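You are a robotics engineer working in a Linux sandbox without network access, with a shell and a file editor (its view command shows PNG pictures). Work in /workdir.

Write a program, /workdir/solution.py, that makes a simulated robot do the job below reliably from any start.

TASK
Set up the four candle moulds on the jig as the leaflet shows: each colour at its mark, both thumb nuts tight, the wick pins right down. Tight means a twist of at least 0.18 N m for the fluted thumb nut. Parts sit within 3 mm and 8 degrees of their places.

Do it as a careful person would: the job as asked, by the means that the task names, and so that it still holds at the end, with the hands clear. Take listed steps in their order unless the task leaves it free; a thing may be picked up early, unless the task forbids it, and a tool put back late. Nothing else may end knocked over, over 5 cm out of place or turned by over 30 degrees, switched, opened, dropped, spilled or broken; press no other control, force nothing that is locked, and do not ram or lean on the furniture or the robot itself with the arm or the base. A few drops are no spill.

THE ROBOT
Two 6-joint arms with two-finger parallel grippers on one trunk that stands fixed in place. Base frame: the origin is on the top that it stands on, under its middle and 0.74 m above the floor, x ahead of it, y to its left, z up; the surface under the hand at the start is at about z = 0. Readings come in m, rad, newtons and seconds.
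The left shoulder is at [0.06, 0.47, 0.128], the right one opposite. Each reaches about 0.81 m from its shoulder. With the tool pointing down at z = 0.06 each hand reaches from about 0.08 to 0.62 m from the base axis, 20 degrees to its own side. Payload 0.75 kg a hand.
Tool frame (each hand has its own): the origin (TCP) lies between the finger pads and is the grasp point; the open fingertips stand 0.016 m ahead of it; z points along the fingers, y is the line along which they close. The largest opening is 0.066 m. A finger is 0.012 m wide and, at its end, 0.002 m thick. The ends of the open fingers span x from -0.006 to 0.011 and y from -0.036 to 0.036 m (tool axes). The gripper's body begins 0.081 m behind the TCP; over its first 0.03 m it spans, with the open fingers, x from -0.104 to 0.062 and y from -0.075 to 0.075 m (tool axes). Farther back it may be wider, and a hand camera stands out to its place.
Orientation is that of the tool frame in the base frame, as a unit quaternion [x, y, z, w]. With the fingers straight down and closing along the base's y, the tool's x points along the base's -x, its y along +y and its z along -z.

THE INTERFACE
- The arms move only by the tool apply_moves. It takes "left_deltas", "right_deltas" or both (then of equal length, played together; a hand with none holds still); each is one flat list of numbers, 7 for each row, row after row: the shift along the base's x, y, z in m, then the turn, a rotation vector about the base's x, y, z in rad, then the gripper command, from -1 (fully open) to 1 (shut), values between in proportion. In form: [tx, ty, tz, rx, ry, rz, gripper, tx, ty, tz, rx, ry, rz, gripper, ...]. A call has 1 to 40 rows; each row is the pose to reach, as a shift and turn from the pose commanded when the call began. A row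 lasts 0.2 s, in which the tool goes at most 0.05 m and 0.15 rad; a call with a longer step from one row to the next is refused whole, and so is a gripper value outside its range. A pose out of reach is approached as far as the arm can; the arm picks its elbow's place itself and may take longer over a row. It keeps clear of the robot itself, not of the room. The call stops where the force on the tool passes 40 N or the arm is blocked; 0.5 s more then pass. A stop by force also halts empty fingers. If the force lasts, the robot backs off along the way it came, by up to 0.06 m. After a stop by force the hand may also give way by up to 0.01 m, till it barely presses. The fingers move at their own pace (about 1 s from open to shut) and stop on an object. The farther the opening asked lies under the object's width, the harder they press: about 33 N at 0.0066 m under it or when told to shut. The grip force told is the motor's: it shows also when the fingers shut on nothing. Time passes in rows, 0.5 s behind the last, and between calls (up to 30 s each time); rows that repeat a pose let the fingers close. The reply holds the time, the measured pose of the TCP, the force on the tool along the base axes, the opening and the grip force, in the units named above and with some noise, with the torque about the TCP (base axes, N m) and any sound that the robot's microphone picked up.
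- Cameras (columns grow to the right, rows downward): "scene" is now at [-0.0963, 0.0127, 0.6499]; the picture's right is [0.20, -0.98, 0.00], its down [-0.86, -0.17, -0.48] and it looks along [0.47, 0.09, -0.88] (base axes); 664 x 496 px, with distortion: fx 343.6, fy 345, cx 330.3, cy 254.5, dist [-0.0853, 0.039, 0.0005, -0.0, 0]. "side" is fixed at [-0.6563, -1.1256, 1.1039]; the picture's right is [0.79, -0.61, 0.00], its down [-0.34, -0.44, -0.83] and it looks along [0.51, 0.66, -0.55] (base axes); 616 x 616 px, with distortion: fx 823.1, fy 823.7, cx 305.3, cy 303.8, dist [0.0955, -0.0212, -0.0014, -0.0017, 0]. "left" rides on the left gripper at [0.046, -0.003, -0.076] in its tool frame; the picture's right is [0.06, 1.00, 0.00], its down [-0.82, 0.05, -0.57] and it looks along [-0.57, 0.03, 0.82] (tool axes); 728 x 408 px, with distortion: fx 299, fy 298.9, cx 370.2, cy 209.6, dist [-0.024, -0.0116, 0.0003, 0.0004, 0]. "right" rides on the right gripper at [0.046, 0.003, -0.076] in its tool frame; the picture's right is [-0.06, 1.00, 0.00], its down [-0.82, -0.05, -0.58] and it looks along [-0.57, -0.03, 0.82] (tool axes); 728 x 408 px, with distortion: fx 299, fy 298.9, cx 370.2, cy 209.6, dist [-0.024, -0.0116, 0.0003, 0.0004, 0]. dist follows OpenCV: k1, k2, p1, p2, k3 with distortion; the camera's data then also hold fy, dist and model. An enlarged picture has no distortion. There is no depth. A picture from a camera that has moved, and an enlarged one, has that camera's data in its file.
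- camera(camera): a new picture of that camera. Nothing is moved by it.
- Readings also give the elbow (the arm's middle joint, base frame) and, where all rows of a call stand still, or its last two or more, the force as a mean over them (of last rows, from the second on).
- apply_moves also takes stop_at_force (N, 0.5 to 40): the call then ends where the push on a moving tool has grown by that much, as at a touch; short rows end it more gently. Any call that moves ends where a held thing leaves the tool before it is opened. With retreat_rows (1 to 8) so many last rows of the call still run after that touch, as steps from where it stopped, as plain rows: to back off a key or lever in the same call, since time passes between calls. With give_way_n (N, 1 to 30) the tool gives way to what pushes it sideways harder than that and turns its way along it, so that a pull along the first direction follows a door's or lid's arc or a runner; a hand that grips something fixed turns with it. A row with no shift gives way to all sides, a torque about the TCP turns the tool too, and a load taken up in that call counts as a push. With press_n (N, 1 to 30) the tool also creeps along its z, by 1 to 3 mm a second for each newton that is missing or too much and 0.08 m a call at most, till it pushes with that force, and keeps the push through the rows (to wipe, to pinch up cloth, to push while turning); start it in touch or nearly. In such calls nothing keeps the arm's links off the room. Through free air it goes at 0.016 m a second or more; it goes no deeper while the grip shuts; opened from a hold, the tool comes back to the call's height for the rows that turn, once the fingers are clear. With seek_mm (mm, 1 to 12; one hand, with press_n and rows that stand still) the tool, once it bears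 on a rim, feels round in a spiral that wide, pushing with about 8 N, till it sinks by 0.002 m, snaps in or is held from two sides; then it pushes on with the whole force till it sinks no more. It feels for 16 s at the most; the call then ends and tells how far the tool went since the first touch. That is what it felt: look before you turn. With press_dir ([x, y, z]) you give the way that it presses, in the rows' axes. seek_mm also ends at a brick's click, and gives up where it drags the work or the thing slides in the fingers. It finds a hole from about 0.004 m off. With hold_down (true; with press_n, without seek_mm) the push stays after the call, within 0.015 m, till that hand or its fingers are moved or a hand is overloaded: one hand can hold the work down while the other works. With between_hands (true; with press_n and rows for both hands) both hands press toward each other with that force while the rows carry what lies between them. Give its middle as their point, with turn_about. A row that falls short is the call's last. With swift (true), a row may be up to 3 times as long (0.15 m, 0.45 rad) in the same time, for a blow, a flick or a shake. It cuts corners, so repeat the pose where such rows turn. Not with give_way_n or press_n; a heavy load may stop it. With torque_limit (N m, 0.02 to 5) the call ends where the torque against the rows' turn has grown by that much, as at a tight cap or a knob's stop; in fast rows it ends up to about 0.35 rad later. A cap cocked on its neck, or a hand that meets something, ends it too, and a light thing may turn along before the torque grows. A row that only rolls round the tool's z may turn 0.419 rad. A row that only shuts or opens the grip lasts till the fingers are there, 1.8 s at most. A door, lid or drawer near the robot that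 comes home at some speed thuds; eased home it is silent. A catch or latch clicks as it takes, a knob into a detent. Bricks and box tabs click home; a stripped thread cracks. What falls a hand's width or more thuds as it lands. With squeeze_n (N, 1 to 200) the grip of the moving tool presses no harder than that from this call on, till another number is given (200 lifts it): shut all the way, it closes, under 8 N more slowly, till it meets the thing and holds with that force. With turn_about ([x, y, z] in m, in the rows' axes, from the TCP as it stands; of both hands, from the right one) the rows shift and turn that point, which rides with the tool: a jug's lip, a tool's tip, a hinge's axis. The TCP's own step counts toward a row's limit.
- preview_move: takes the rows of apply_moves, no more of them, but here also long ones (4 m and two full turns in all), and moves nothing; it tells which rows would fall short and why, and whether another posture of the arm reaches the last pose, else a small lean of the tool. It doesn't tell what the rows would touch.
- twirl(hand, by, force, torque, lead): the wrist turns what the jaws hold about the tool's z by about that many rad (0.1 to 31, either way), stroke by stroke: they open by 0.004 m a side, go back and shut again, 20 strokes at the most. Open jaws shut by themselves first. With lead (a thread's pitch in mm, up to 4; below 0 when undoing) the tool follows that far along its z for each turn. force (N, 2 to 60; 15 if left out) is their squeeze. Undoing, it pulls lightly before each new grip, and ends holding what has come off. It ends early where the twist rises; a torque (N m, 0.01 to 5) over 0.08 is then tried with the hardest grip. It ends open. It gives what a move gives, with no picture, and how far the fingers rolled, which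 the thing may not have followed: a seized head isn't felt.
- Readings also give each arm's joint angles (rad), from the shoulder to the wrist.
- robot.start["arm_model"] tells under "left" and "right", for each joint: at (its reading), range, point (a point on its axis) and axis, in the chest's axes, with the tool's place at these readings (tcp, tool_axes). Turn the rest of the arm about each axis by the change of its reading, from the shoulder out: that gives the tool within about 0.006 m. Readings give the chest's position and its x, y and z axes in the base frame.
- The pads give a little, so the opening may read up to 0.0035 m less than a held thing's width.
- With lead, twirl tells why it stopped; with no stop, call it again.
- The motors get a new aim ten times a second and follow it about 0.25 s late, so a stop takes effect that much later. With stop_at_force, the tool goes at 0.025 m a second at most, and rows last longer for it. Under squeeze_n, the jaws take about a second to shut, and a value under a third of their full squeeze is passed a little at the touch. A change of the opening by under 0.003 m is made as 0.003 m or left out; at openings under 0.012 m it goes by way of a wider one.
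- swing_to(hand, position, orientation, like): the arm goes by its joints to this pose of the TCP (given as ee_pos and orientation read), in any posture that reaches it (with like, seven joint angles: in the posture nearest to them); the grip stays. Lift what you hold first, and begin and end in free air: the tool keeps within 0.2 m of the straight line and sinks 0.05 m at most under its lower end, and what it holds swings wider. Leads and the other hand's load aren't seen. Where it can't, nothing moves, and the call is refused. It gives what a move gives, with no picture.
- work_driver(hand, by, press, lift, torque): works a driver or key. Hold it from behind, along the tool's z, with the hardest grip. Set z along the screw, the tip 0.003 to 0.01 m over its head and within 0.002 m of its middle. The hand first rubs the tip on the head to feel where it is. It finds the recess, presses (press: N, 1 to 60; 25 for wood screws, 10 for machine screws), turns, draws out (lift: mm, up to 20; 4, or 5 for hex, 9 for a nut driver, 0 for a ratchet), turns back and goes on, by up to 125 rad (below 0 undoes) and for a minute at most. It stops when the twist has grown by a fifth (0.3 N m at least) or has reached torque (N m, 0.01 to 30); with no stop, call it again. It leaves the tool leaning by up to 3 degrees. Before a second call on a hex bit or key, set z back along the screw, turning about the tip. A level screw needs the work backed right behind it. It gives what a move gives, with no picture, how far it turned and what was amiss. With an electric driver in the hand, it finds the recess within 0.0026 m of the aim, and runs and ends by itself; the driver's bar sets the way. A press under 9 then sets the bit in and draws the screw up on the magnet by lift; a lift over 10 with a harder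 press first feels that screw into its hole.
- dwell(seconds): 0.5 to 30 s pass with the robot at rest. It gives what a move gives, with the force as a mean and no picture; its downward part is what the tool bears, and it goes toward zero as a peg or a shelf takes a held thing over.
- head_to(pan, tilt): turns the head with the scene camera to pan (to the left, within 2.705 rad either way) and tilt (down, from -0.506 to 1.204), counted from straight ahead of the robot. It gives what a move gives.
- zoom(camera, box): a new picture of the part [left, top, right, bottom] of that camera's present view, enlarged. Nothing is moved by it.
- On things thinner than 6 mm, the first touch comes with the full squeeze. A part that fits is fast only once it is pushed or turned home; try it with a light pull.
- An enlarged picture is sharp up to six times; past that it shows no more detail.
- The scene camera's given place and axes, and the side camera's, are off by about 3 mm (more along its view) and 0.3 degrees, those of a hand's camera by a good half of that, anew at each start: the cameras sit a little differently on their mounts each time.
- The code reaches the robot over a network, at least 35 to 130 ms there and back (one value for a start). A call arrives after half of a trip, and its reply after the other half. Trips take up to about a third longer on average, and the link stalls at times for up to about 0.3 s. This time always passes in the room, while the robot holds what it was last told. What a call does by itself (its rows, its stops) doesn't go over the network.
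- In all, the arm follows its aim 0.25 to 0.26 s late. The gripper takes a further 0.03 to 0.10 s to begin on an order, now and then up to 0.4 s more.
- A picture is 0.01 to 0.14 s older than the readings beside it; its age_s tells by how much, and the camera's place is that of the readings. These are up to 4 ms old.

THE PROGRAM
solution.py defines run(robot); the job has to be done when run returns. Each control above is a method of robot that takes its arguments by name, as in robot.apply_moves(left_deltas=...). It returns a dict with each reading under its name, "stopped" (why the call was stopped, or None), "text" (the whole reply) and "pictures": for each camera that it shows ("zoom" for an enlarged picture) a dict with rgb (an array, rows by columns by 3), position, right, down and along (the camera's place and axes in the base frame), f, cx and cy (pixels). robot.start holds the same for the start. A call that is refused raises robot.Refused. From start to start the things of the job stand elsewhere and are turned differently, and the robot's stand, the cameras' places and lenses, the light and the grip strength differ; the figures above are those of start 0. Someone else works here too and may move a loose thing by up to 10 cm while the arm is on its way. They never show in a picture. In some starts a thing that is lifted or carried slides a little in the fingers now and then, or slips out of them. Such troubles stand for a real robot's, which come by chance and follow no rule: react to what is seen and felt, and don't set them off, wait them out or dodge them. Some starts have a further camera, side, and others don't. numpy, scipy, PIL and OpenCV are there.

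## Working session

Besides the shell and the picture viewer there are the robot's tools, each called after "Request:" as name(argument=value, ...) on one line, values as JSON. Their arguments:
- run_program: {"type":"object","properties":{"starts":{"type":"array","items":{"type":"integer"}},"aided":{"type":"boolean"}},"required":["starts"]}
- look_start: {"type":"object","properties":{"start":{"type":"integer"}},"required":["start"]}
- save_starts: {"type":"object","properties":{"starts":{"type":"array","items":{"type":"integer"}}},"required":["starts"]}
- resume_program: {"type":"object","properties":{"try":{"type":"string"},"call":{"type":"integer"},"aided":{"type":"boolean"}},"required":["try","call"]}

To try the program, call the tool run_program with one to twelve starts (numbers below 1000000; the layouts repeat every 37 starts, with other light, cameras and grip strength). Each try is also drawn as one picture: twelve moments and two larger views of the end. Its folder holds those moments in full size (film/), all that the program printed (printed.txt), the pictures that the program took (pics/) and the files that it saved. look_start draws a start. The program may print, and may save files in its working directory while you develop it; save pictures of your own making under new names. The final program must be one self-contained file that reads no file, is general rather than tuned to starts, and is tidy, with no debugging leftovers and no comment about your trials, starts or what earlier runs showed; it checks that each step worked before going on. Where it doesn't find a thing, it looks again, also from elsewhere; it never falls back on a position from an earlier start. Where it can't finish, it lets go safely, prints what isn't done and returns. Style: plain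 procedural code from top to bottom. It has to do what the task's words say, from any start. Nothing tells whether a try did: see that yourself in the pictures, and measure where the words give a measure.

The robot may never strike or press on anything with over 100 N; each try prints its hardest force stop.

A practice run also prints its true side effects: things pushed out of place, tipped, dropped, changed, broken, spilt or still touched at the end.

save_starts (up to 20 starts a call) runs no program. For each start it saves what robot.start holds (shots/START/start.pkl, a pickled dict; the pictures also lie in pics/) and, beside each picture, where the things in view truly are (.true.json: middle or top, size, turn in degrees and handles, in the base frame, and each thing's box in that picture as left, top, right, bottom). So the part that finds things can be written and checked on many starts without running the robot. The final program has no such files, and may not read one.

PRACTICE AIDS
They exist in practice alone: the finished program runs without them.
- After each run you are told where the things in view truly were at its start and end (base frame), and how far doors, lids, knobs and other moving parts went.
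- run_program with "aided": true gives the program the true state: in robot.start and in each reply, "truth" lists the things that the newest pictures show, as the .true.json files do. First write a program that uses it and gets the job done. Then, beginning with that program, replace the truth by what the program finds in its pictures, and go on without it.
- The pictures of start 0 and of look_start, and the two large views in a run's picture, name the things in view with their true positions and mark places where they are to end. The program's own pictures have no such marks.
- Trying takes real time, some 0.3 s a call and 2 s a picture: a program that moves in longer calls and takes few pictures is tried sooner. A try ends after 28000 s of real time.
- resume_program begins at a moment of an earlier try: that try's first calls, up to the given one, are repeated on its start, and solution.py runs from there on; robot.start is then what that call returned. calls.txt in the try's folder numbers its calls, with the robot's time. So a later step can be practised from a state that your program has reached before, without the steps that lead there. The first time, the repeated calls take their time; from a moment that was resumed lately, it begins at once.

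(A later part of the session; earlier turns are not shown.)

View /tmp/end0.png

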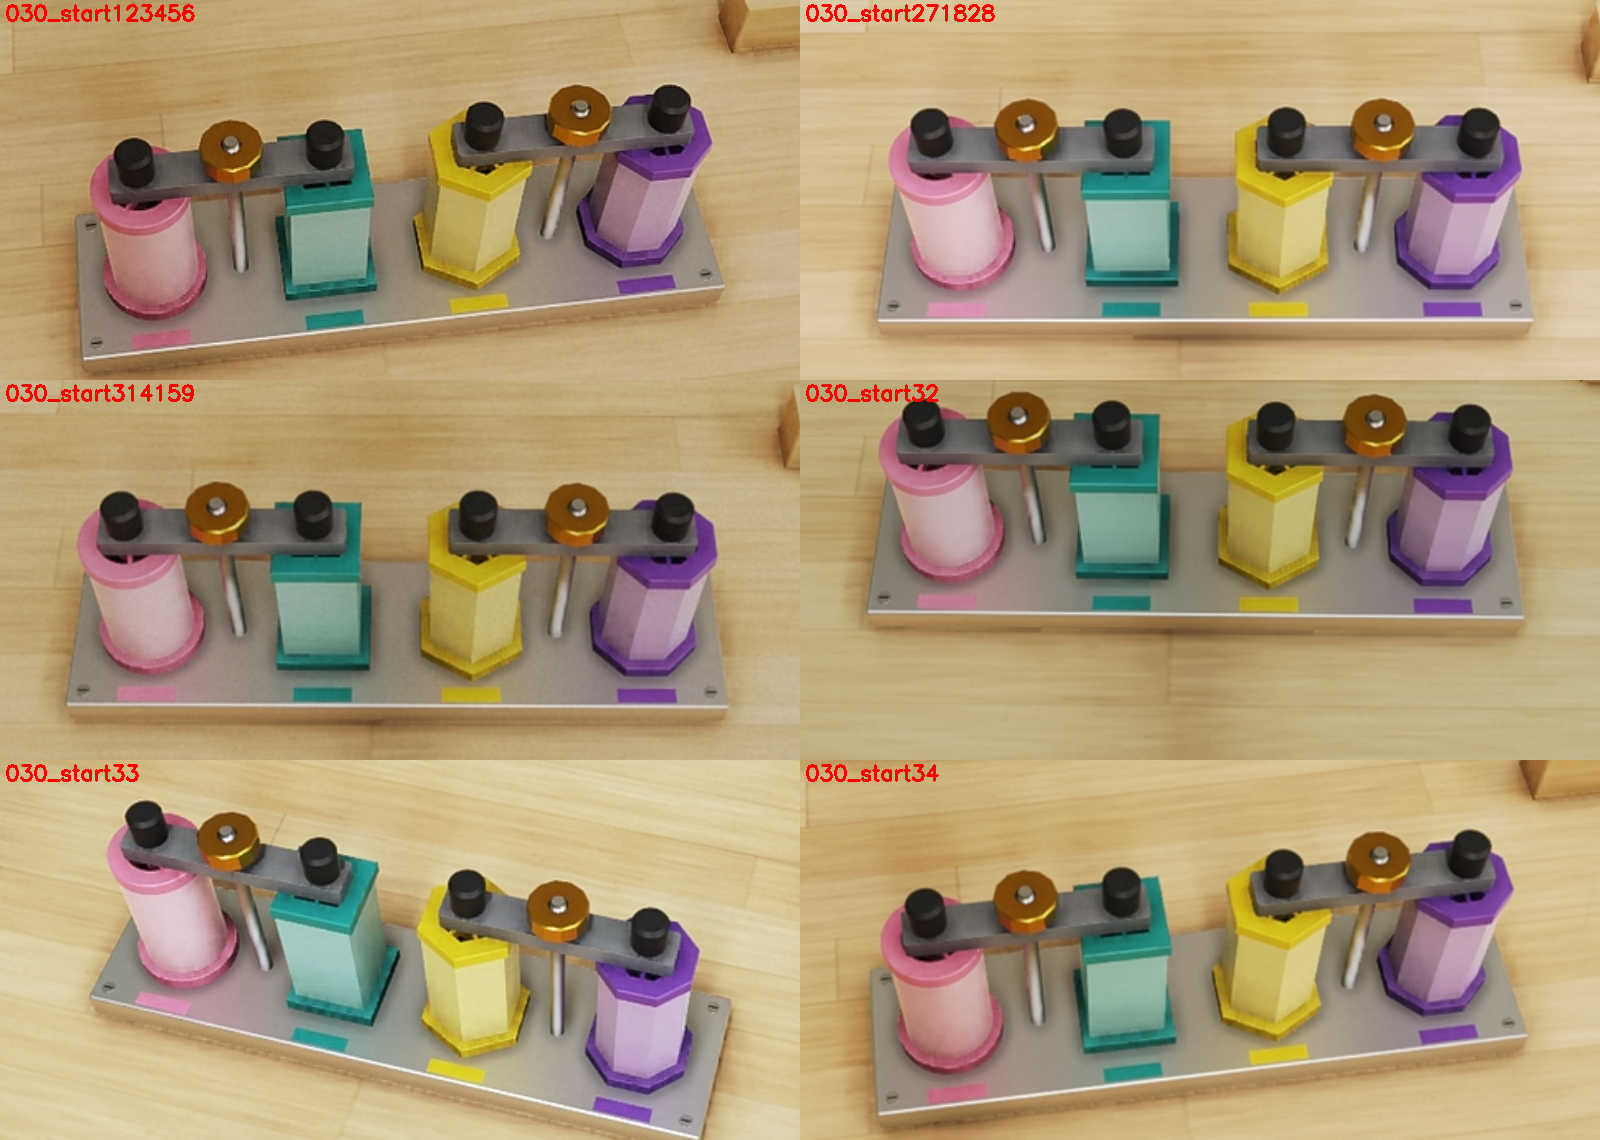

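View /tmp/end1.png

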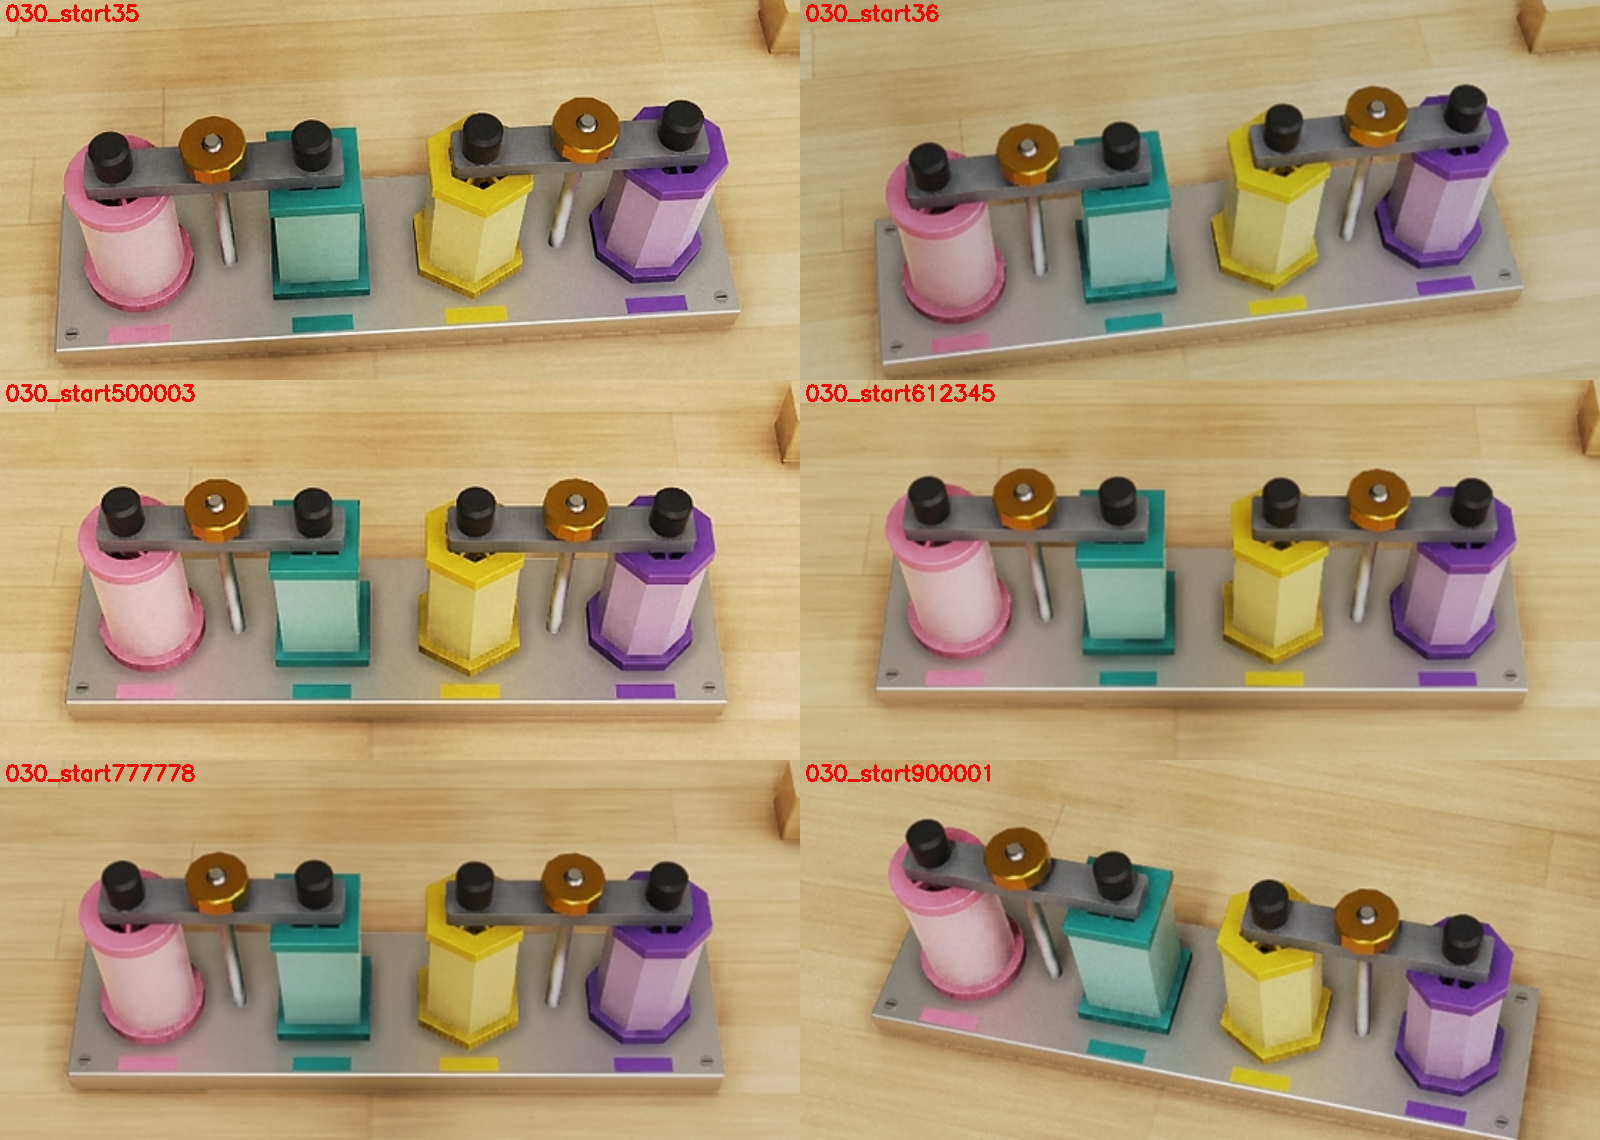

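```bash
cd /workdir/runs/030_start33; wc -l calls.txt; grep -n -i "stop" calls.txt | cut -c1-300 | head -40; head -5 calls.txt | cut -c1-300
```

```text
1036 calls.txt
1 1.1 s apply_moves
2 1.9 s swing_to
3 4.3 s apply_moves
4 5.3 s apply_moves
5 6.1 s swing_to
```

```bash
cd /workdir/runs/030_start33; ls pics | wc -l; ls pics | head -100 | tr '\n' ' '; ls film; sed -n 1,200p calls.txt | tr '\n' ';'
```

```text
638
000_left.json 000_left.png 000_right.json 000_right.png 000_scene.json 000_scene.png 000_side.json 000_side.png 009_scene.json 009_scene.png 010_zoom.json 010_zoom.png 011_zoom.json 011_zoom.png 012_zoom.json 012_zoom.png 013_zoom.json 013_zoom.png 014_zoom.json 014_zoom.png 015_zoom.json 015_zoom.png 016_zoom.json 016_zoom.png 017_zoom.json 017_zoom.png 018_zoom.json 018_zoom.png 021_left.json 021_left.png 024_left.json 024_left.png 028_left.json 028_left.png 032_left.json 032_left.png 034_left.json 034_left.png 040_left.json 040_left.png 045_left.json 045_left.png 048_left.json 048_left.png 050_left.json 050_left.png 060_left.json 060_left.png 062_left.json 062_left.png 070_left.json 070_left.png 078_left.json 078_left.png 085_left.json 085_left.png 087_left.json 087_left.png 093_left.json 093_left.png 097_left.json 097_left.png 099_left.json 099_left.png 1001_right.json 1001_right.png 1003_right.json 1003_right.png 1008_right.json 1008_right.png 1009_zoom.json 1009_zoom.png 1012_right.json 1012_right.png 1013_zoom.json 1013_zoom.png 1015_right.json 1015_right.png 1016_zoom.json 1016_zoom.png 1018_right.json 1018_right.png 1019_zoom.json 1019_zoom.png 101_left.json 101_left.png 1023_right.json 1023_right.png 1031_left.json 1031_left.png 1039_left.json 1039_left.png 1043_right.json 1043_right.png 1045_right.json 1045_right.png 1056_right.json 1056_right.png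 1057_zoom.json 1057_zoom.png 00_0s.png
01_80s.png
02_124s.png
03_194s.png
04_271s.png
05_404s.png
06_542s.png
07_749s.png
08_879s.png
09_1081s.png
10_1238s.png
11_1436s.png
1 1.1 s apply_moves;2 1.9 s swing_to;3 4.3 s apply_moves;4 5.3 s apply_moves;5 6.1 s swing_to;6 8.2 s apply_moves;7 9.5 s head_to;8 9.5 s camera;9 9.7 s zoom;10 9.9 s zoom;11 10.2 s zoom;12 10.4 s zoom;13 10.6 s zoom;14 10.8 s zoom;15 11.0 s zoom;16 11.2 s zoom;17 11.4 s zoom;18 46.5 s apply_moves;19 46.6 s camera;20 51.7 s apply_moves;21 51.8 s camera;22 55.9 s apply_moves;23 60.3 s apply_moves;24 60.3 s camera;25 64.4 s apply_moves;26 66.1 s apply_moves;27 66.2 s camera;28 67.5 s apply_moves;29 67.6 s camera;30 69.1 s apply_moves;31 69.9 s apply_moves;32 70.9 s apply_moves;33 71.7 s apply_moves;34 71.8 s camera;35 75.7 s apply_moves;36 79.5 s apply_moves;37 82.7 s apply_moves;38 82.8 s camera;39 84.5 s apply_moves;40 84.6 s camera;41 85.8 s apply_moves;42 85.9 s camera;43 86.8 s apply_moves;44 88.2 s apply_moves;45 89.0 s apply_moves;46 90.0 s apply_moves;47 90.8 s apply_moves;48 94.9 s apply_moves;49 98.5 s apply_moves;50 98.5 s camera;51 100.5 s apply_moves;52 100.6 s camera;53 101.9 s apply_moves;54 102.9 s apply_moves;55 103.9 s apply_moves;56 104.9 s apply_moves;57 106.1 s apply_moves;58 107.2 s apply_moves;59 107.3 s camera;60 108.6 s apply_moves;61 109.6 s apply_moves;62 110.6 s apply_moves;63 111.6 s apply_moves;64 112.6 s apply_moves;65 114.0 s apply_moves;66 114.1 s camera;67 124.0 s apply_moves;68 127.8 s apply_moves;69 131.6 s apply_moves;70 134.0 s apply_moves;71 134.1 s camera;72 135.4 s apply_moves;73 135.5 s camera;74 136.8 s apply_moves;75 137.6 s apply_moves;76 138.6 s apply_moves;77 139.4 s apply_moves;78 139.4 s camera;79 143.4 s apply_moves;80 146.4 s apply_moves;81 146.5 s camera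;82 148.2 s apply_moves;83 148.3 s camera;84 149.5 s apply_moves;85 149.6 s camera;86 150.5 s apply_moves;87 151.7 s apply_moves;88 152.5 s apply_moves;89 153.5 s apply_moves;90 154.3 s apply_moves;91 155.4 s apply_moves;92 155.5 s camera;93 157.3 s apply_moves;94 158.3 s apply_moves;95 159.3 s apply_moves;96 160.3 s apply_moves;97 161.5 s apply_moves;98 162.9 s apply_moves;99 163.0 s camera;100 175.0 s apply_moves;101 175.1 s camera;102 176.6 s apply_moves;103 176.7 s camera;104 177.7 s apply_moves;105 178.5 s apply_moves;106 179.5 s apply_moves;107 180.3 s apply_moves;108 180.4 s camera;109 184.3 s apply_moves;110 188.2 s apply_moves;111 191.2 s apply_moves;112 191.3 s camera;113 193.0 s apply_moves;114 193.1 s camera;115 194.2 s apply_moves;116 194.3 s camera;117 195.2 s apply_moves;118 196.4 s apply_moves;119 197.2 s apply_moves;120 198.2 s apply_moves;121 199.0 s apply_moves;122 200.3 s apply_moves;123 200.4 s camera;124 202.4 s apply_moves;125 203.4 s apply_moves;126 204.2 s apply_moves;127 205.1 s apply_moves;128 206.1 s apply_moves;129 207.5 s apply_moves;130 207.6 s camera;131 216.6 s apply_moves;132 221.2 s apply_moves;133 225.1 s apply_moves;134 228.1 s apply_moves;135 228.2 s camera;136 233.5 s apply_moves;137 233.6 s camera;138 237.7 s apply_moves;139 241.8 s apply_moves;140 241.9 s camera;141 246.0 s apply_moves;142 249.6 s apply_moves;143 249.7 s camera;144 251.2 s apply_moves;145 251.3 s camera;146 252.6 s apply_moves;147 253.4 s apply_moves;148 254.4 s apply_moves;149 255.2 s apply_moves;150 255.3 s camera;151 259.8 s apply_moves;152 259.9 s camera;153 261.9 s apply_moves;154 262.0 s camera;155 263.9 s apply_moves;156 264.6 s apply_moves;157 265.6 s apply_moves;158 266.4 s apply_moves;159 271.3 s apply_moves;160 274.5 s apply_moves;161 278.4 s apply_moves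;162 281.6 s apply_moves;163 281.6 s camera;164 283.0 s apply_moves;165 283.1 s camera;166 284.3 s apply_moves;167 285.1 s apply_moves;168 286.3 s apply_moves;169 287.1 s apply_moves;170 287.2 s camera;171 292.2 s apply_moves;172 292.3 s camera;173 294.1 s apply_moves;174 294.1 s camera;175 295.3 s apply_moves;176 295.4 s camera;177 296.5 s apply_moves;178 297.7 s apply_moves;179 298.5 s apply_moves;180 299.5 s apply_moves;181 300.3 s apply_moves;182 302.2 s apply_moves;183 302.3 s camera;184 304.1 s apply_moves;185 305.1 s apply_moves;186 306.3 s apply_moves;187 307.3 s apply_moves;188 308.6 s apply_moves;189 310.6 s apply_moves;190 311.4 s swing_to;191 314.4 s apply_moves;192 315.6 s head_to;193 315.7 s camera;194 315.9 s zoom;195 316.1 s zoom;196 316.4 s zoom;197 316.6 s zoom;198 316.8 s zoom;199 317.1 s zoom;200 317.3 s zoom;
```

View /workdir/runs/030_start33/film.png

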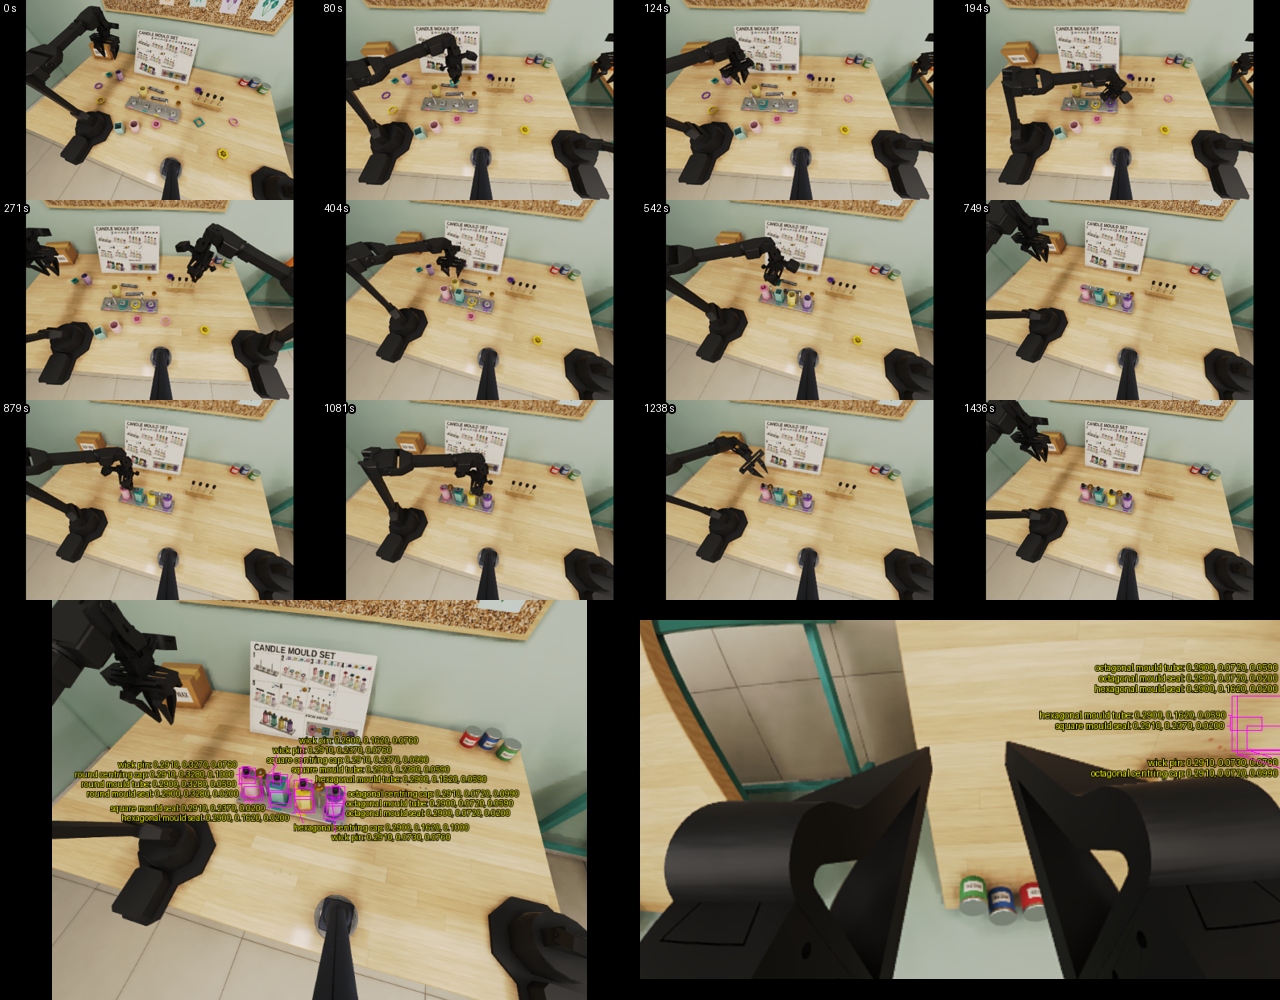

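```bash
cd /workdir; grep -n "was stopped" solution.py; wc -l src/*
```

```text
612:            raise Trouble(f"the {hand} arm was stopped: {reply['stopped'] or 'it does not follow'}")
    93 src/a_base.py
    84 src/b_model.py
    75 src/c_parts.py
   197 src/d_fit.py
   280 src/e_arm.py
   107 src/f_hand.py
   242 src/g_find.py
   228 src/h_survey.py
   266 src/i_plan.py
   585 src/j_steps.py
   232 src/k_hunt.py
    86 src/l_main.py
  2475 total
```

```bash
cd /workdir; cat src/e_arm.py; cat src/l_main.py
```

```text
# ---------------------------------------------------------------- the arms

HANDS = ("left", "right")
SHOULDER = {"left": np.array([0.06, 0.47, 0.128]), "right": np.array([0.06, -0.47, 0.128])}
SIGNS = {"left": np.array([-1, 1, 1, -1, 1, -1]), "right": np.ones(6)}
UPPER_ARM, FOREARM, WRIST_TO_TCP, BEND = 0.30594, 0.300, 0.1997, 0.1974
LOWEST = np.array([-2.6, -1.7, 0.62, -2.6, 0.3, -2.98])
HIGHEST = np.array([2.6, 1.15, 2.72, 2.6, 2.15, 2.98])
SAG_AND_FRICTION = np.array([[0, 3.0], [-22.8, 17.6], [-5.6, 8.5], [0, 3.5], [0, 4.6], [0, 3.0]]) * 1e-3
SCATTER = np.array([2, 2.8, 4, 2, 3.3, 2.5]) * 1e-3
FULL_OPEN = 66 * MM
MAST = np.linspace([0, 0, 0.07], [-0.16, 0, 0.57], 26)
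LOCAL_DOUBT = np.r_[[1.2 * MM] * 3, [0.25 * DEG] * 3]
ERROR_DOUBT = np.r_[[0.03] * 6, [5 * MM] * 3, [0.015] * 3, [0.7 * MM] * 3, [0.003] * 3, 0.05, 0.05, 0.1, 0.1, LOCAL_DOUBT]

cell = {}
arms = {}


class Trouble(Exception):
    """A step has gone wrong and has to be begun again."""


def attitude(heading, tilt=0.0, cant=0.0):
    """Fingers down, the hand camera looking toward the heading, the fingertips swung that way by the tilt and aside by the cant."""
    return rot_z(heading) @ rot_of([cant, 0, 0]) @ rot_y(-tilt) @ np.diag([-1.0, 1, -1])


def heading_of(tool):
    return np.arctan2(-tool[1, 0], -tool[0, 0])


def forward(hand, q):
    """The tool's pose at these joint angles, and its Jacobian."""
    waist = rot_z(q[0])
    forearm = waist @ rot_y(q[1] + q[2])
    rolled = forearm @ rot_z(q[3])
    R = rolled @ rot_y(q[4]) @ rot_z(q[5])
    elbow = SHOULDER[hand] + waist @ rot_y(q[1] + BEND)[:, 2] * UPPER_ARM
    wrist = elbow + forearm[:, 2] * FOREARM
    p = wrist + R[:, 2] * WRIST_TO_TCP
    axes = np.array([[0, 0, 1.0], waist[:, 1], waist[:, 1], forearm[:, 2], rolled[:, 1], R[:, 2]])
    hinges = np.array([SHOULDER[hand], SHOULDER[hand], elbow, wrist, wrist, wrist])
    return make_pose(p, R), np.vstack([np.cross(axes, p - hinges).T, axes.T])


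def backward(hand, T, roll=0.0):
    """The joint angles for a pose, with the wrist's roll nearest to the one given; out of reach the arm is straight."""
    w = T[:3, 3] - T[:3, 2] * WRIST_TO_TCP - SHOULDER[hand]
    waist = np.arctan2(w[1], w[0])
    bend = np.arccos(np.clip((w @ w - UPPER_ARM ** 2 - FOREARM ** 2) / (2 * UPPER_ARM * FOREARM), -1, 1))
    raised = np.arctan2(length(w[:2]), w[2]) - np.arctan2(FOREARM * np.sin(bend), UPPER_ARM + FOREARM * np.cos(bend))
    M = (rot_z(waist) @ rot_y(raised + bend)).T @ T[:3, :3]
    return np.array([waist, raised - BEND, bend + BEND, np.arctan2(M[1, 2], M[0, 2]), np.arccos(np.clip(M[2, 2], -1, 1)),
                     roll + wrap(np.arctan2(M[2, 1], -M[2, 0]) - roll)])


def margin_of(q):
    return min((q - LOWEST).min(), (HIGHEST - q).min())


def about(offset):
    """Takes a shift and turn about one point to the same motion about a point that lies offset from it."""
    M = np.eye(6)
    M[:3, 3:] = np.cross(offset, np.eye(3))
    return M


def error_basis(hand, q):
    """How the true tool pose follows from joint offsets, the arm's mount, the tool's mount, sag and a local rest."""
    T, J = forward(hand, q)
    out = length((T[:3, 3] - 0.15 * T[:3, 2] - SHOULDER[hand])[:2])
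    sag = np.c_[J[:, 1] * (out - 0.45), J[:, 2] * (np.sin(q[1] + q[2]) - 1), J[:, 3] * J[2, 3], J[:, 4] * J[2, 4]]
    return np.hstack([J, about(T[:3, 3] - SHOULDER[hand]), np.kron(np.eye(2), T[:3, :3]), sag, np.eye(6)])


def tool_pose(hand, q=None):
    """Where the tool truly is at these joint readings, as far as the pictures have told."""
    q, error = arms[hand]["q"] if q is None else q, arms[hand]["error"]
    return nudged(forward(hand, q + error[:6])[0], error_basis(hand, q)[:, 6:] @ error[6:])


def joints_for(hand, T, roll=0.0):
    """The joint readings at which the tool truly has this pose."""
    error = arms[hand]["error"]
    q = backward(hand, T, roll)
    for _ in range(2):
        q = backward(hand, nudged(T, -error_basis(hand, q)[:, 6:] @ error[6:]), roll) - error[:6]
    return q


def take_readings(reply):
    for hand, arm in arms.items():
        q = np.array(reply[hand + "_joint angles"])[[0, 1, 3, 4, 5, 6]] * SIGNS[hand]
        T, J = forward(hand, q)
        read = make_pose(reply[hand + "_ee_pos"], Rotation.from_quat(reply[hand + "_orientation"]).as_matrix())
        weighed = J.T / np.square([0.1 * MM] * 3 + [0.0007] * 3)
        arm["q"] = q + np.linalg.solve(weighed @ J + np.eye(6) / 0.0006 ** 2, weighed @ gap(read, T))
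        arm["width"], arm["squeeze"] = reply[hand + "_width"], reply[hand + "_grip_force"]
        arm["twist"] = -read[:3, 2] @ reply[hand + "_torque"]
    return reply


def set_up_arms(start):
    for hand in HANDS:
        arms[hand] = {"error": np.zeros(len(ERROR_DOUBT)), "doubt": np.diag(ERROR_DOUBT ** 2), "opening": FULL_OPEN,
                      "lag": np.zeros((6, 2)), "lag doubt": np.array([np.diag([0.7, 0.4]) * s * s for s in SCATTER]),
                      "holds": None, "in step": False, "knows jig": False}
    take_readings(start)
    for hand, arm in arms.items():
        arm["command"], arm["looked at"] = arm["q"].copy(), arm["q"].copy()
        arm["eye"] = inverse(forward(hand, arm["q"])[0]) @ make_view(start["pictures"][hand])["read"]


def lag_at(hand, q):
    """For each joint, how far its command must be ahead for the weight, and for friction either way."""
    out = UPPER_ARM * np.sin(q[1] + BEND) + FOREARM * np.sin(q[1] + q[2])
    return SAG_AND_FRICTION + arms[hand]["lag"] + np.outer(np.eye(6)[1], [-0.056, 0.038]) * (out - 0.45)


def lose_command(hand):
    """After a call that ends where it likes, the command is taken to lie where the arm has come to rest."""
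    arms[hand]["command"], arms[hand]["in step"] = arms[hand]["q"].copy(), False


def regain_command(hand):
    """In free air, an absolute move to about where the tool is makes its commanded pose known again."""
    arm = arms[hand]
    command = np.clip(arm["q"] + lag_at(hand, arm["q"]) @ [1, 0], LOWEST, HIGHEST)
    T, like = forward(hand, command)[0], np.insert(arm["q"] * SIGNS[hand], 2, 0)
    try:
        take_readings(cell["robot"].swing_to(hand=hand, position=T[:3, 3].tolist(), like=like.tolist(),
                                             orientation=Rotation.from_matrix(T[:3, :3]).as_quat().tolist()))
        arm["command"], arm["in step"] = command, True
    except cell["robot"].Refused:
        pass


def strays(hand, q, shift, turn):
    """Whether the tool is farther than by a shift or a turn from where these joint angles would have it."""
    off = gap(forward(hand, q)[0], forward(hand, arms[hand]["q"])[0])
    return length(off[:3]) > shift or length(off[3:]) > turn


def send(hand, commands, turn=0.13, **options):
    """Plays joint commands, in as many rows and calls as they need; a row turns by no more than turn."""
    arm, rows, last = arms[hand], [], arms[hand]["command"]
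    for command in commands:
        steps = np.array([forward(hand, q)[1] @ (command - last) for q in np.linspace(last, command, 3)])
        count = max(length(steps[:, :3]).max() / 0.044, length(steps[:, 3:]).max() / turn, np.abs(command - last).max() / turn)
        rows += list(np.linspace(last, command, int(count) + 2)[1:])
        last = command
    grip = float(np.clip(1 - 2 * arm["opening"] / FULL_OPEN, -1, 1))
    while rows:
        count = 40 if np.abs(np.array(rows[:40]) - arm["command"]).sum(1).max() < 2.8 else 16
        part, rows = rows[:count], rows[count:]
        start = forward(hand, arm["command"])[0]
        deltas = [float(v) for q in part for v in np.r_[gap(forward(hand, q)[0], start), grip]]
        reply = take_readings(cell["robot"].apply_moves(**{hand + "_deltas": deltas}, **options))
        arm["command"] = part[-1]
        if reply["stopped"] or strays(hand, part[-1] - lag_at(hand, part[-1])[:, 0], 50 * MM, 20 * DEG):
            lose_command(hand)
            raise Trouble(f"the {hand} arm was stopped: {reply['stopped'] or 'it does not follow'}")


def drive(hand, path, free=True):
    """Leads the joints through these readings; each command is ahead by what weight and friction hold back.

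    Moves through free air teach how much that is, or show that the arm is out of step with its command.
    """
    arm, commands = arms[hand], []
    last, way, run = arm["q"], np.zeros(6), np.zeros(6)
    for q in path:
        moves = np.abs(q - last) > np.where(way * (q - last) > 0, 0, 0.001)
        turned = moves & (np.sign(q - last) != way)
        run = np.where(turned, 0, run) + moves * np.abs(q - last)
        way, last = np.where(moves, np.sign(q - last), way), np.where(moves, q, last)
        commands.append(last + (lag_at(hand, last) * np.c_[np.ones(6), way]).sum(1))
    send(hand, commands)
    if free and strays(hand, last, 11 * MM, 2.5 * DEG):
        arm["in step"], arm["lag"] = False, arm["lag"] / 2
    if free and arm["in step"]:
        for j in np.flatnonzero(run > 0.006):
            H, P = np.array([1, way[j]]), arm["lag doubt"][j] + np.diag([0.02, 0.004]) * SCATTER[j] ** 2
            gain = P @ H / (H @ P @ H + SCATTER[j] ** 2)
            arm["lag"][j] += gain * np.clip(last[j] - arm["q"][j], -3 * SCATTER[j], 3 * SCATTER[j])
            arm["lag doubt"][j] = P - np.outer(gain, H @ P)


def relax(hand):
    """Takes the push off the tool where it stands."""
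    drive(hand, [arms[hand]["q"]], free=False)


def set_fingers(hand, opening, **options):
    relax(hand)
    arms[hand]["opening"] = float(np.clip(opening, 0, FULL_OPEN))
    send(hand, [arms[hand]["command"]], **options)


def glide(hand, goal, step=0.02, free=True):
    """Moves the tool along a straight line, by about step metres a row."""
    start, path = tool_pose(hand), [arms[hand]["q"]]
    way = gap(goal, start)
    for s in np.linspace(0, 1, int(max(length(way[:3]) / step, length(way[3:]) / 0.12)) + 2)[1:]:
        path.append(joints_for(hand, nudged(start, s * way), path[-1][5]))
    if margin_of(path[-1]) < -0.06:
        raise Trouble(f"the {hand} arm does not reach that far")
    drive(hand, path[1:], free=free)


def eased(hand, T, roll=0.0):
    """The joints for a pose in passing; where the arm does not reach it, the tool leans outward until it does."""
    out = T[:3, 3] - SHOULDER[hand]
    axis = np.array([out[1], -out[0], 0]) / length(out[:2])
    for lean in np.arange(0, 60, 2) * DEG:
        q = joints_for(hand, nudged(T, np.r_[0, 0, 0, lean * axis]), roll)
        if q[2] > LOWEST[2] and q[4] < HIGHEST[4]:
            break
    return q


def along_line(hand, start, end, roll):
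    """The joints along a straight way on which the tool does not turn."""
    way = end[:3, 3] - start[:3, 3]
    return [eased(hand, shifted(start, s * way), roll) for s in np.linspace(0, 1, int(length(way) / 0.03) + 2)]


def lift(hand, rise):
    """Takes the tool straight up from what it may be touching."""
    tool = tool_pose(hand)
    drive(hand, along_line(hand, tool, shifted(tool, [0, 0, rise]), arms[hand]["q"][5])[1:], free=False)


def raised(T, height):
    """The pose taken up to a height, and further if the back of a tilted hand hangs lower than its fingertips."""
    overhang = max(0.112 * T[2, 0] + 0.108 * T[2, 2], 0)
    return shifted(T, [0, 0, max(height + overhang - T[2, 3], 0)])


def roomy(T):
    """The pose moved away from tall things until the hand can turn freely."""
    tall = np.vstack([cell.get("big things", np.zeros((0, 3))), MAST + [0.03, 0.02, 0], MAST + [0.03, -0.02, 0]])
    tall, T = tall[tall[:, 2] > 0.2, :2], shifted(T, [min(front_at(T[1, 3]) - T[0, 3], 0), 0, 0])
    for _ in range(3):
        away = T[:2, 3] - tall[length(T[:2, 3] - tall).argmin()]
        T = shifted(T, np.r_[away * max(0.145 / length(away) - 1, 0), 0])
    return T


def way_out(hand, T, roll, height):
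    """The joints along the way from a pose straight up to a height, and on to where the hand can turn."""
    top = raised(T, height)
    return along_line(hand, T, top, roll) + along_line(hand, top, roomy(top), roll)[1:]


def travel(hand, goal, height):
    """Takes the tool up to a height, across, and down to the goal."""
    for _ in range(2):
        up = way_out(hand, tool_pose(hand), arms[hand]["q"][5], height)
        if not arms[hand]["in step"]:
            drive(hand, up[1:], free=False)
            regain_command(hand)
            up = up[-1:] * 2
        down = way_out(hand, goal, joints_for(hand, goal)[5], height)[::-1]
        across = np.linspace(up[-1], down[0], int(np.abs(down[0] - up[-1]).max() / 0.1) + 2)[1:-1]
        across = [eased(hand, roomy(raised(tool_pose(hand, q), height)), q[5]) for q in across]
        drive(hand, up[1:] + up[-1:] + across + down[:1] + down)
        if not strays(hand, down[-1], 11 * MM, 2.5 * DEG):
            return
    raise Trouble(f"the {hand} arm does not get to where it is sent")


def park(hand):
    """Takes the hand out to its own side, clear of the work and of the head camera's view."""
    goal = make_pose(SHOULDER[hand] + [0.21, 0, 0.172], attitude(0))
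    if length(tool_pose(hand)[:3, 3] - goal[:3, 3]) > 0.04:
        travel(hand, goal, 0.2)


# ---------------------------------------------------------------- the job

MOST_TROUBLES, MOST_HUNTS, MOST_STEPS = 20, 6, 150


def try_step(step, *arguments):
    """Runs a step and tells whether it went through; a picture in which nothing can be fitted counts as trouble too."""
    try:
        step(*arguments)
    except (Trouble, cell["robot"].Refused, ValueError, IndexError, cv2.error) as trouble:
        print(f"Trouble: {trouble}.")
        return False
    return True


def free_hands():
    """After trouble: sets aside what a hand still holds, and opens fingers that are shut on anything else."""
    for hand, arm in arms.items():
        for _ in range(3):
            if arm["holds"]:
                try_step(set_aside, hand)
        if arm["holds"]:
            try_step(let_go, hand, arm["width"] + 12 * MM)
        elif arm["opening"] == 0:
            try_step(set_fingers, hand, arm["width"] + 12 * MM)


def kind_due():
    """The kind of part that the leaflet wants next, if any."""
    return next((place["kind"] for place in places if place["part"] is None), None)


def make_room(kind):
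    """For a part that no hand gets at: finds lost parts that may lie in the way, takes a neighbour away, or drags the part itself."""
    astray = [part for part in loose_parts() if part["pose"] is None and part["last seen"] is not None and not part["hunts"]]
    if astray:
        hunt(astray[0])
        return
    move = clearing_move(kind)
    if move["cost"] < 4 * TOO_COSTLY:
        carry_out(move)
        return
    due = [part for part in loose_parts() if part["kind"] == kind]
    for part in due:
        part["mishaps"] = 2
    for part in [part for part in due if can_be_dragged(part)][:1]:
        drag(part)
    raise Trouble(f"no hand gets at a {kind}")


def next_step():
    """Does what is due: a survey at each step of the leaflet and after trouble, the hunt for a missing part, or a move."""
    kind = kind_due()
    if not places or cell["surveyed"] != [kind]:
        survey()
        cell["surveyed"] = [kind_due()]
        return
    due = [part for part in loose_parts() if part["kind"] == kind]
    lost = [part for part in due if part["pose"] is None and (part["hunts"] < 3 or all(other["pose"] is None for other in due))]
    if lost:
        hunt(min(lost, key=lambda part: part["hunts"]))
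        return
    for part in due:
        if can_be_dragged(part) and is_stuck(part):
            drag(part)
            raise Trouble(f"the {part['name']} lay too awkwardly to be gripped")
    move = next_move(kind)
    if move["cost"] < 4 * TOO_COSTLY:
        carry_out(move)
    else:
        make_room(kind)


def run(robot):
    cell["robot"], cell["surveyed"], troubles = robot, [], 0
    set_up_arms(robot.start)
    for _ in range(MOST_STEPS):
        if cell["surveyed"] == [None] or troubles == MOST_TROUBLES or any(part["hunts"] > MOST_HUNTS for part in parts):
            break
        if not try_step(next_step):
            cell["surveyed"], troubles = [], troubles + 1
            free_hands()
    for hand in HANDS:
        try_step(park, hand)
    undone = [place["name"] for place in places if place["part"] is None] if places else ["everything: the jig was not found"]
    print("Not done: " + ", ".join(undone) + "." if undone else "All four moulds are set up.")
```

```bash
cd /workdir/runs/030_start33; grep -n -E "head_to|swing_to|twirl" calls.txt | cut -d: -f2 | tr '\n' ';'; echo; sed -n 200,520p calls.txt | sed 's/apply_moves/m/; s/camera/C/; s/ s / /' | tr '\n' ';'
```

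```text
2 1.9 s swing_to;5 6.1 s swing_to;7 9.5 s head_to;190 311.4 s swing_to;192 315.6 s head_to;212 343.7 s head_to;319 463.4 s head_to;337 486.5 s head_to;475 661.9 s head_to;553 749.1 s head_to;680 911.3 s swing_to;829 1115.8 s swing_to;867 1164.2 s head_to;1026 1434.3 s head_to;
200 317.3 zoom;201 317.5 zoom;202 317.7 zoom;203 323.2 m;204 326.4 m;205 326.5 C;206 327.2 zoom;207 331.4 m;208 334.6 m;209 334.7 C;210 335.4 zoom;211 342.6 m;212 343.7 head_to;213 343.8 C;214 343.9 zoom;215 344.1 zoom;216 344.3 zoom;217 344.5 zoom;218 344.8 zoom;219 345.0 zoom;220 345.2 zoom;221 345.4 zoom;222 345.7 zoom;223 351.8 m;224 351.9 C;225 353.2 m;226 353.3 C;227 355.2 m;228 356.0 m;229 357.1 m;230 357.9 m;231 358.0 C;232 362.2 m;233 362.3 C;234 364.1 m;235 364.2 C;236 365.4 m;237 365.5 C;238 366.5 m;239 367.9 m;240 368.9 m;241 369.0 C;242 369.9 m;243 371.4 m;244 372.4 m;245 372.4 C;246 376.9 m;247 377.0 C;248 378.4 m;249 378.5 C;250 380.3 m;251 381.1 m;252 382.4 m;253 383.1 m;254 383.2 C;255 387.2 m;256 388.6 m;257 388.7 C;258 390.4 m;259 390.5 C;260 391.7 m;261 391.8 C;262 392.8 m;263 394.4 m;264 395.4 m;265 395.4 C;266 396.4 m;267 398.3 m;268 399.3 m;269 399.4 C;270 404.5 m;271 404.6 C;272 406.0 m;273 406.1 C;274 407.9 m;275 408.8 m;276 410.1 m;277 410.9 m;278 411.0 C;279 416.5 m;280 416.6 C;281 418.4 m;282 418.5 C;283 419.7 m;284 419.7 C;285 420.7 m;286 422.3 m;287 423.3 m;288 423.4 C;289 424.5 m;290 425.5 m;291 426.5 m;292 426.6 C;293 431.3 m;294 431.4 C;295 432.7 m;296 432.8 C;297 434.6 m;298 435.4 m;299 436.8 m;300 437.6 m;301 437.7 C;302 441.7 m;303 445.1 m;304 445.2 C;305 447.1 m;306 447.2 C;307 448.3 m;308 448.4 C;309 449.4 m;310 450.8 m;311 451.9 m;312 451.9 C;313 452.9 m;314 453.9 m;315 454.9 m;316 455.0 C;317 458.9 m;318 462.3 m;319 463.4 head_to;320 463.5 C;321 463.6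 zoom;322 463.8 zoom;323 464.0 zoom;324 464.2 zoom;325 464.4 zoom;326 464.6 zoom;327 464.8 zoom;328 465.1 zoom;329 465.3 zoom;330 471.5 m;331 475.5 m;332 475.6 C;333 476.9 m;334 477.0 C;335 481.0 m;336 485.4 m;337 486.5 head_to;338 486.6 C;339 486.7 zoom;340 486.9 zoom;341 487.1 zoom;342 487.3 zoom;343 487.5 zoom;344 487.7 zoom;345 487.9 zoom;346 488.1 zoom;347 488.3 zoom;348 494.3 m;349 496.3 m;350 496.4 C;351 497.7 m;352 497.8 C;353 499.5 m;354 500.3 m;355 501.5 m;356 502.3 m;357 502.4 C;358 506.8 m;359 506.9 C;360 508.3 m;361 508.4 C;362 509.6 m;363 509.7 C;364 511.0 m;365 512.6 m;366 513.6 m;367 513.7 C;368 514.8 m;369 515.8 m;370 516.8 m;371 516.8 C;372 521.0 m;373 524.4 m;374 524.5 C;375 526.0 m;376 526.1 C;377 527.6 m;378 528.4 m;379 529.4 m;380 530.4 m;381 531.8 m;382 532.6 m;383 532.7 C;384 536.6 m;385 541.6 m;386 541.7 C;387 543.1 m;388 543.2 C;389 544.5 m;390 544.6 C;391 545.6 m;392 547.2 m;393 548.2 m;394 548.3 C;395 549.3 m;396 550.3 m;397 551.3 m;398 551.4 C;399 559.0 m;400 562.9 m;401 564.7 m;402 564.8 C;403 566.2 m;404 566.2 C;405 567.9 m;406 568.7 m;407 569.5 m;408 570.3 m;409 571.3 m;410 572.1 m;411 573.5 m;412 574.3 m;413 574.4 C;414 578.9 m;415 578.9 C;416 581.1 m;417 581.2 C;418 583.2 m;419 584.0 m;420 585.0 m;421 586.0 m;422 590.1 m;423 593.2 m;424 597.1 m;425 600.3 m;426 600.4 C;427 601.9 m;428 602.0 C;429 603.5 m;430 604.3 m;431 605.7 m;432 606.5 m;433 606.6 C;434 610.5 m;435 610.6 C;436 612.0 m;437 612.1 C;438 613.3 m;439 613.4 C;440 614.4 m;441 616.0 m;442 617.0 m;443 617.1 C;444 618.1 m;445 619.1 m;446 619.9 m;447 620.0 C;448 624.6 m;449 628.5 m;450 631.5 m;451 631.6 C;452 633.4 m;453 633.5 C;454 634.9 m;455 635.7 m;456 637.1 m;457 638.0 m;458 638.1 C;459 642.8 m;460 642.9 C;461 644.5 m;462 644.6 C;463 646.1 m;464 646.1 C;465 647.3 m;466 648.9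 m;467 650.1 m;468 650.2 C;469 651.4 m;470 652.4 m;471 653.1 m;472 653.2 C;473 657.4 m;474 660.8 m;475 661.9 head_to;476 662.0 C;477 662.1 zoom;478 662.3 zoom;479 662.5 zoom;480 662.8 zoom;481 663.0 zoom;482 663.2 zoom;483 663.5 zoom;484 663.6 zoom;485 663.9 zoom;486 669.0 m;487 673.0 m;488 673.1 C;489 674.5 m;490 674.6 C;491 675.9 m;492 676.7 m;493 677.7 m;494 678.5 m;495 678.6 C;496 682.7 m;497 682.8 C;498 684.2 m;499 684.2 C;500 685.6 m;501 685.7 C;502 686.7 m;503 688.3 m;504 690.1 m;505 690.2 C;506 691.3 m;507 692.3 m;508 693.2 m;509 693.3 C;510 698.9 m;511 698.9 C;512 700.3 m;513 700.4 C;514 701.7 m;515 702.5 m;516 703.5 m;517 704.3 m;518 704.4 C;519 708.3 m;520 709.9 m;
```

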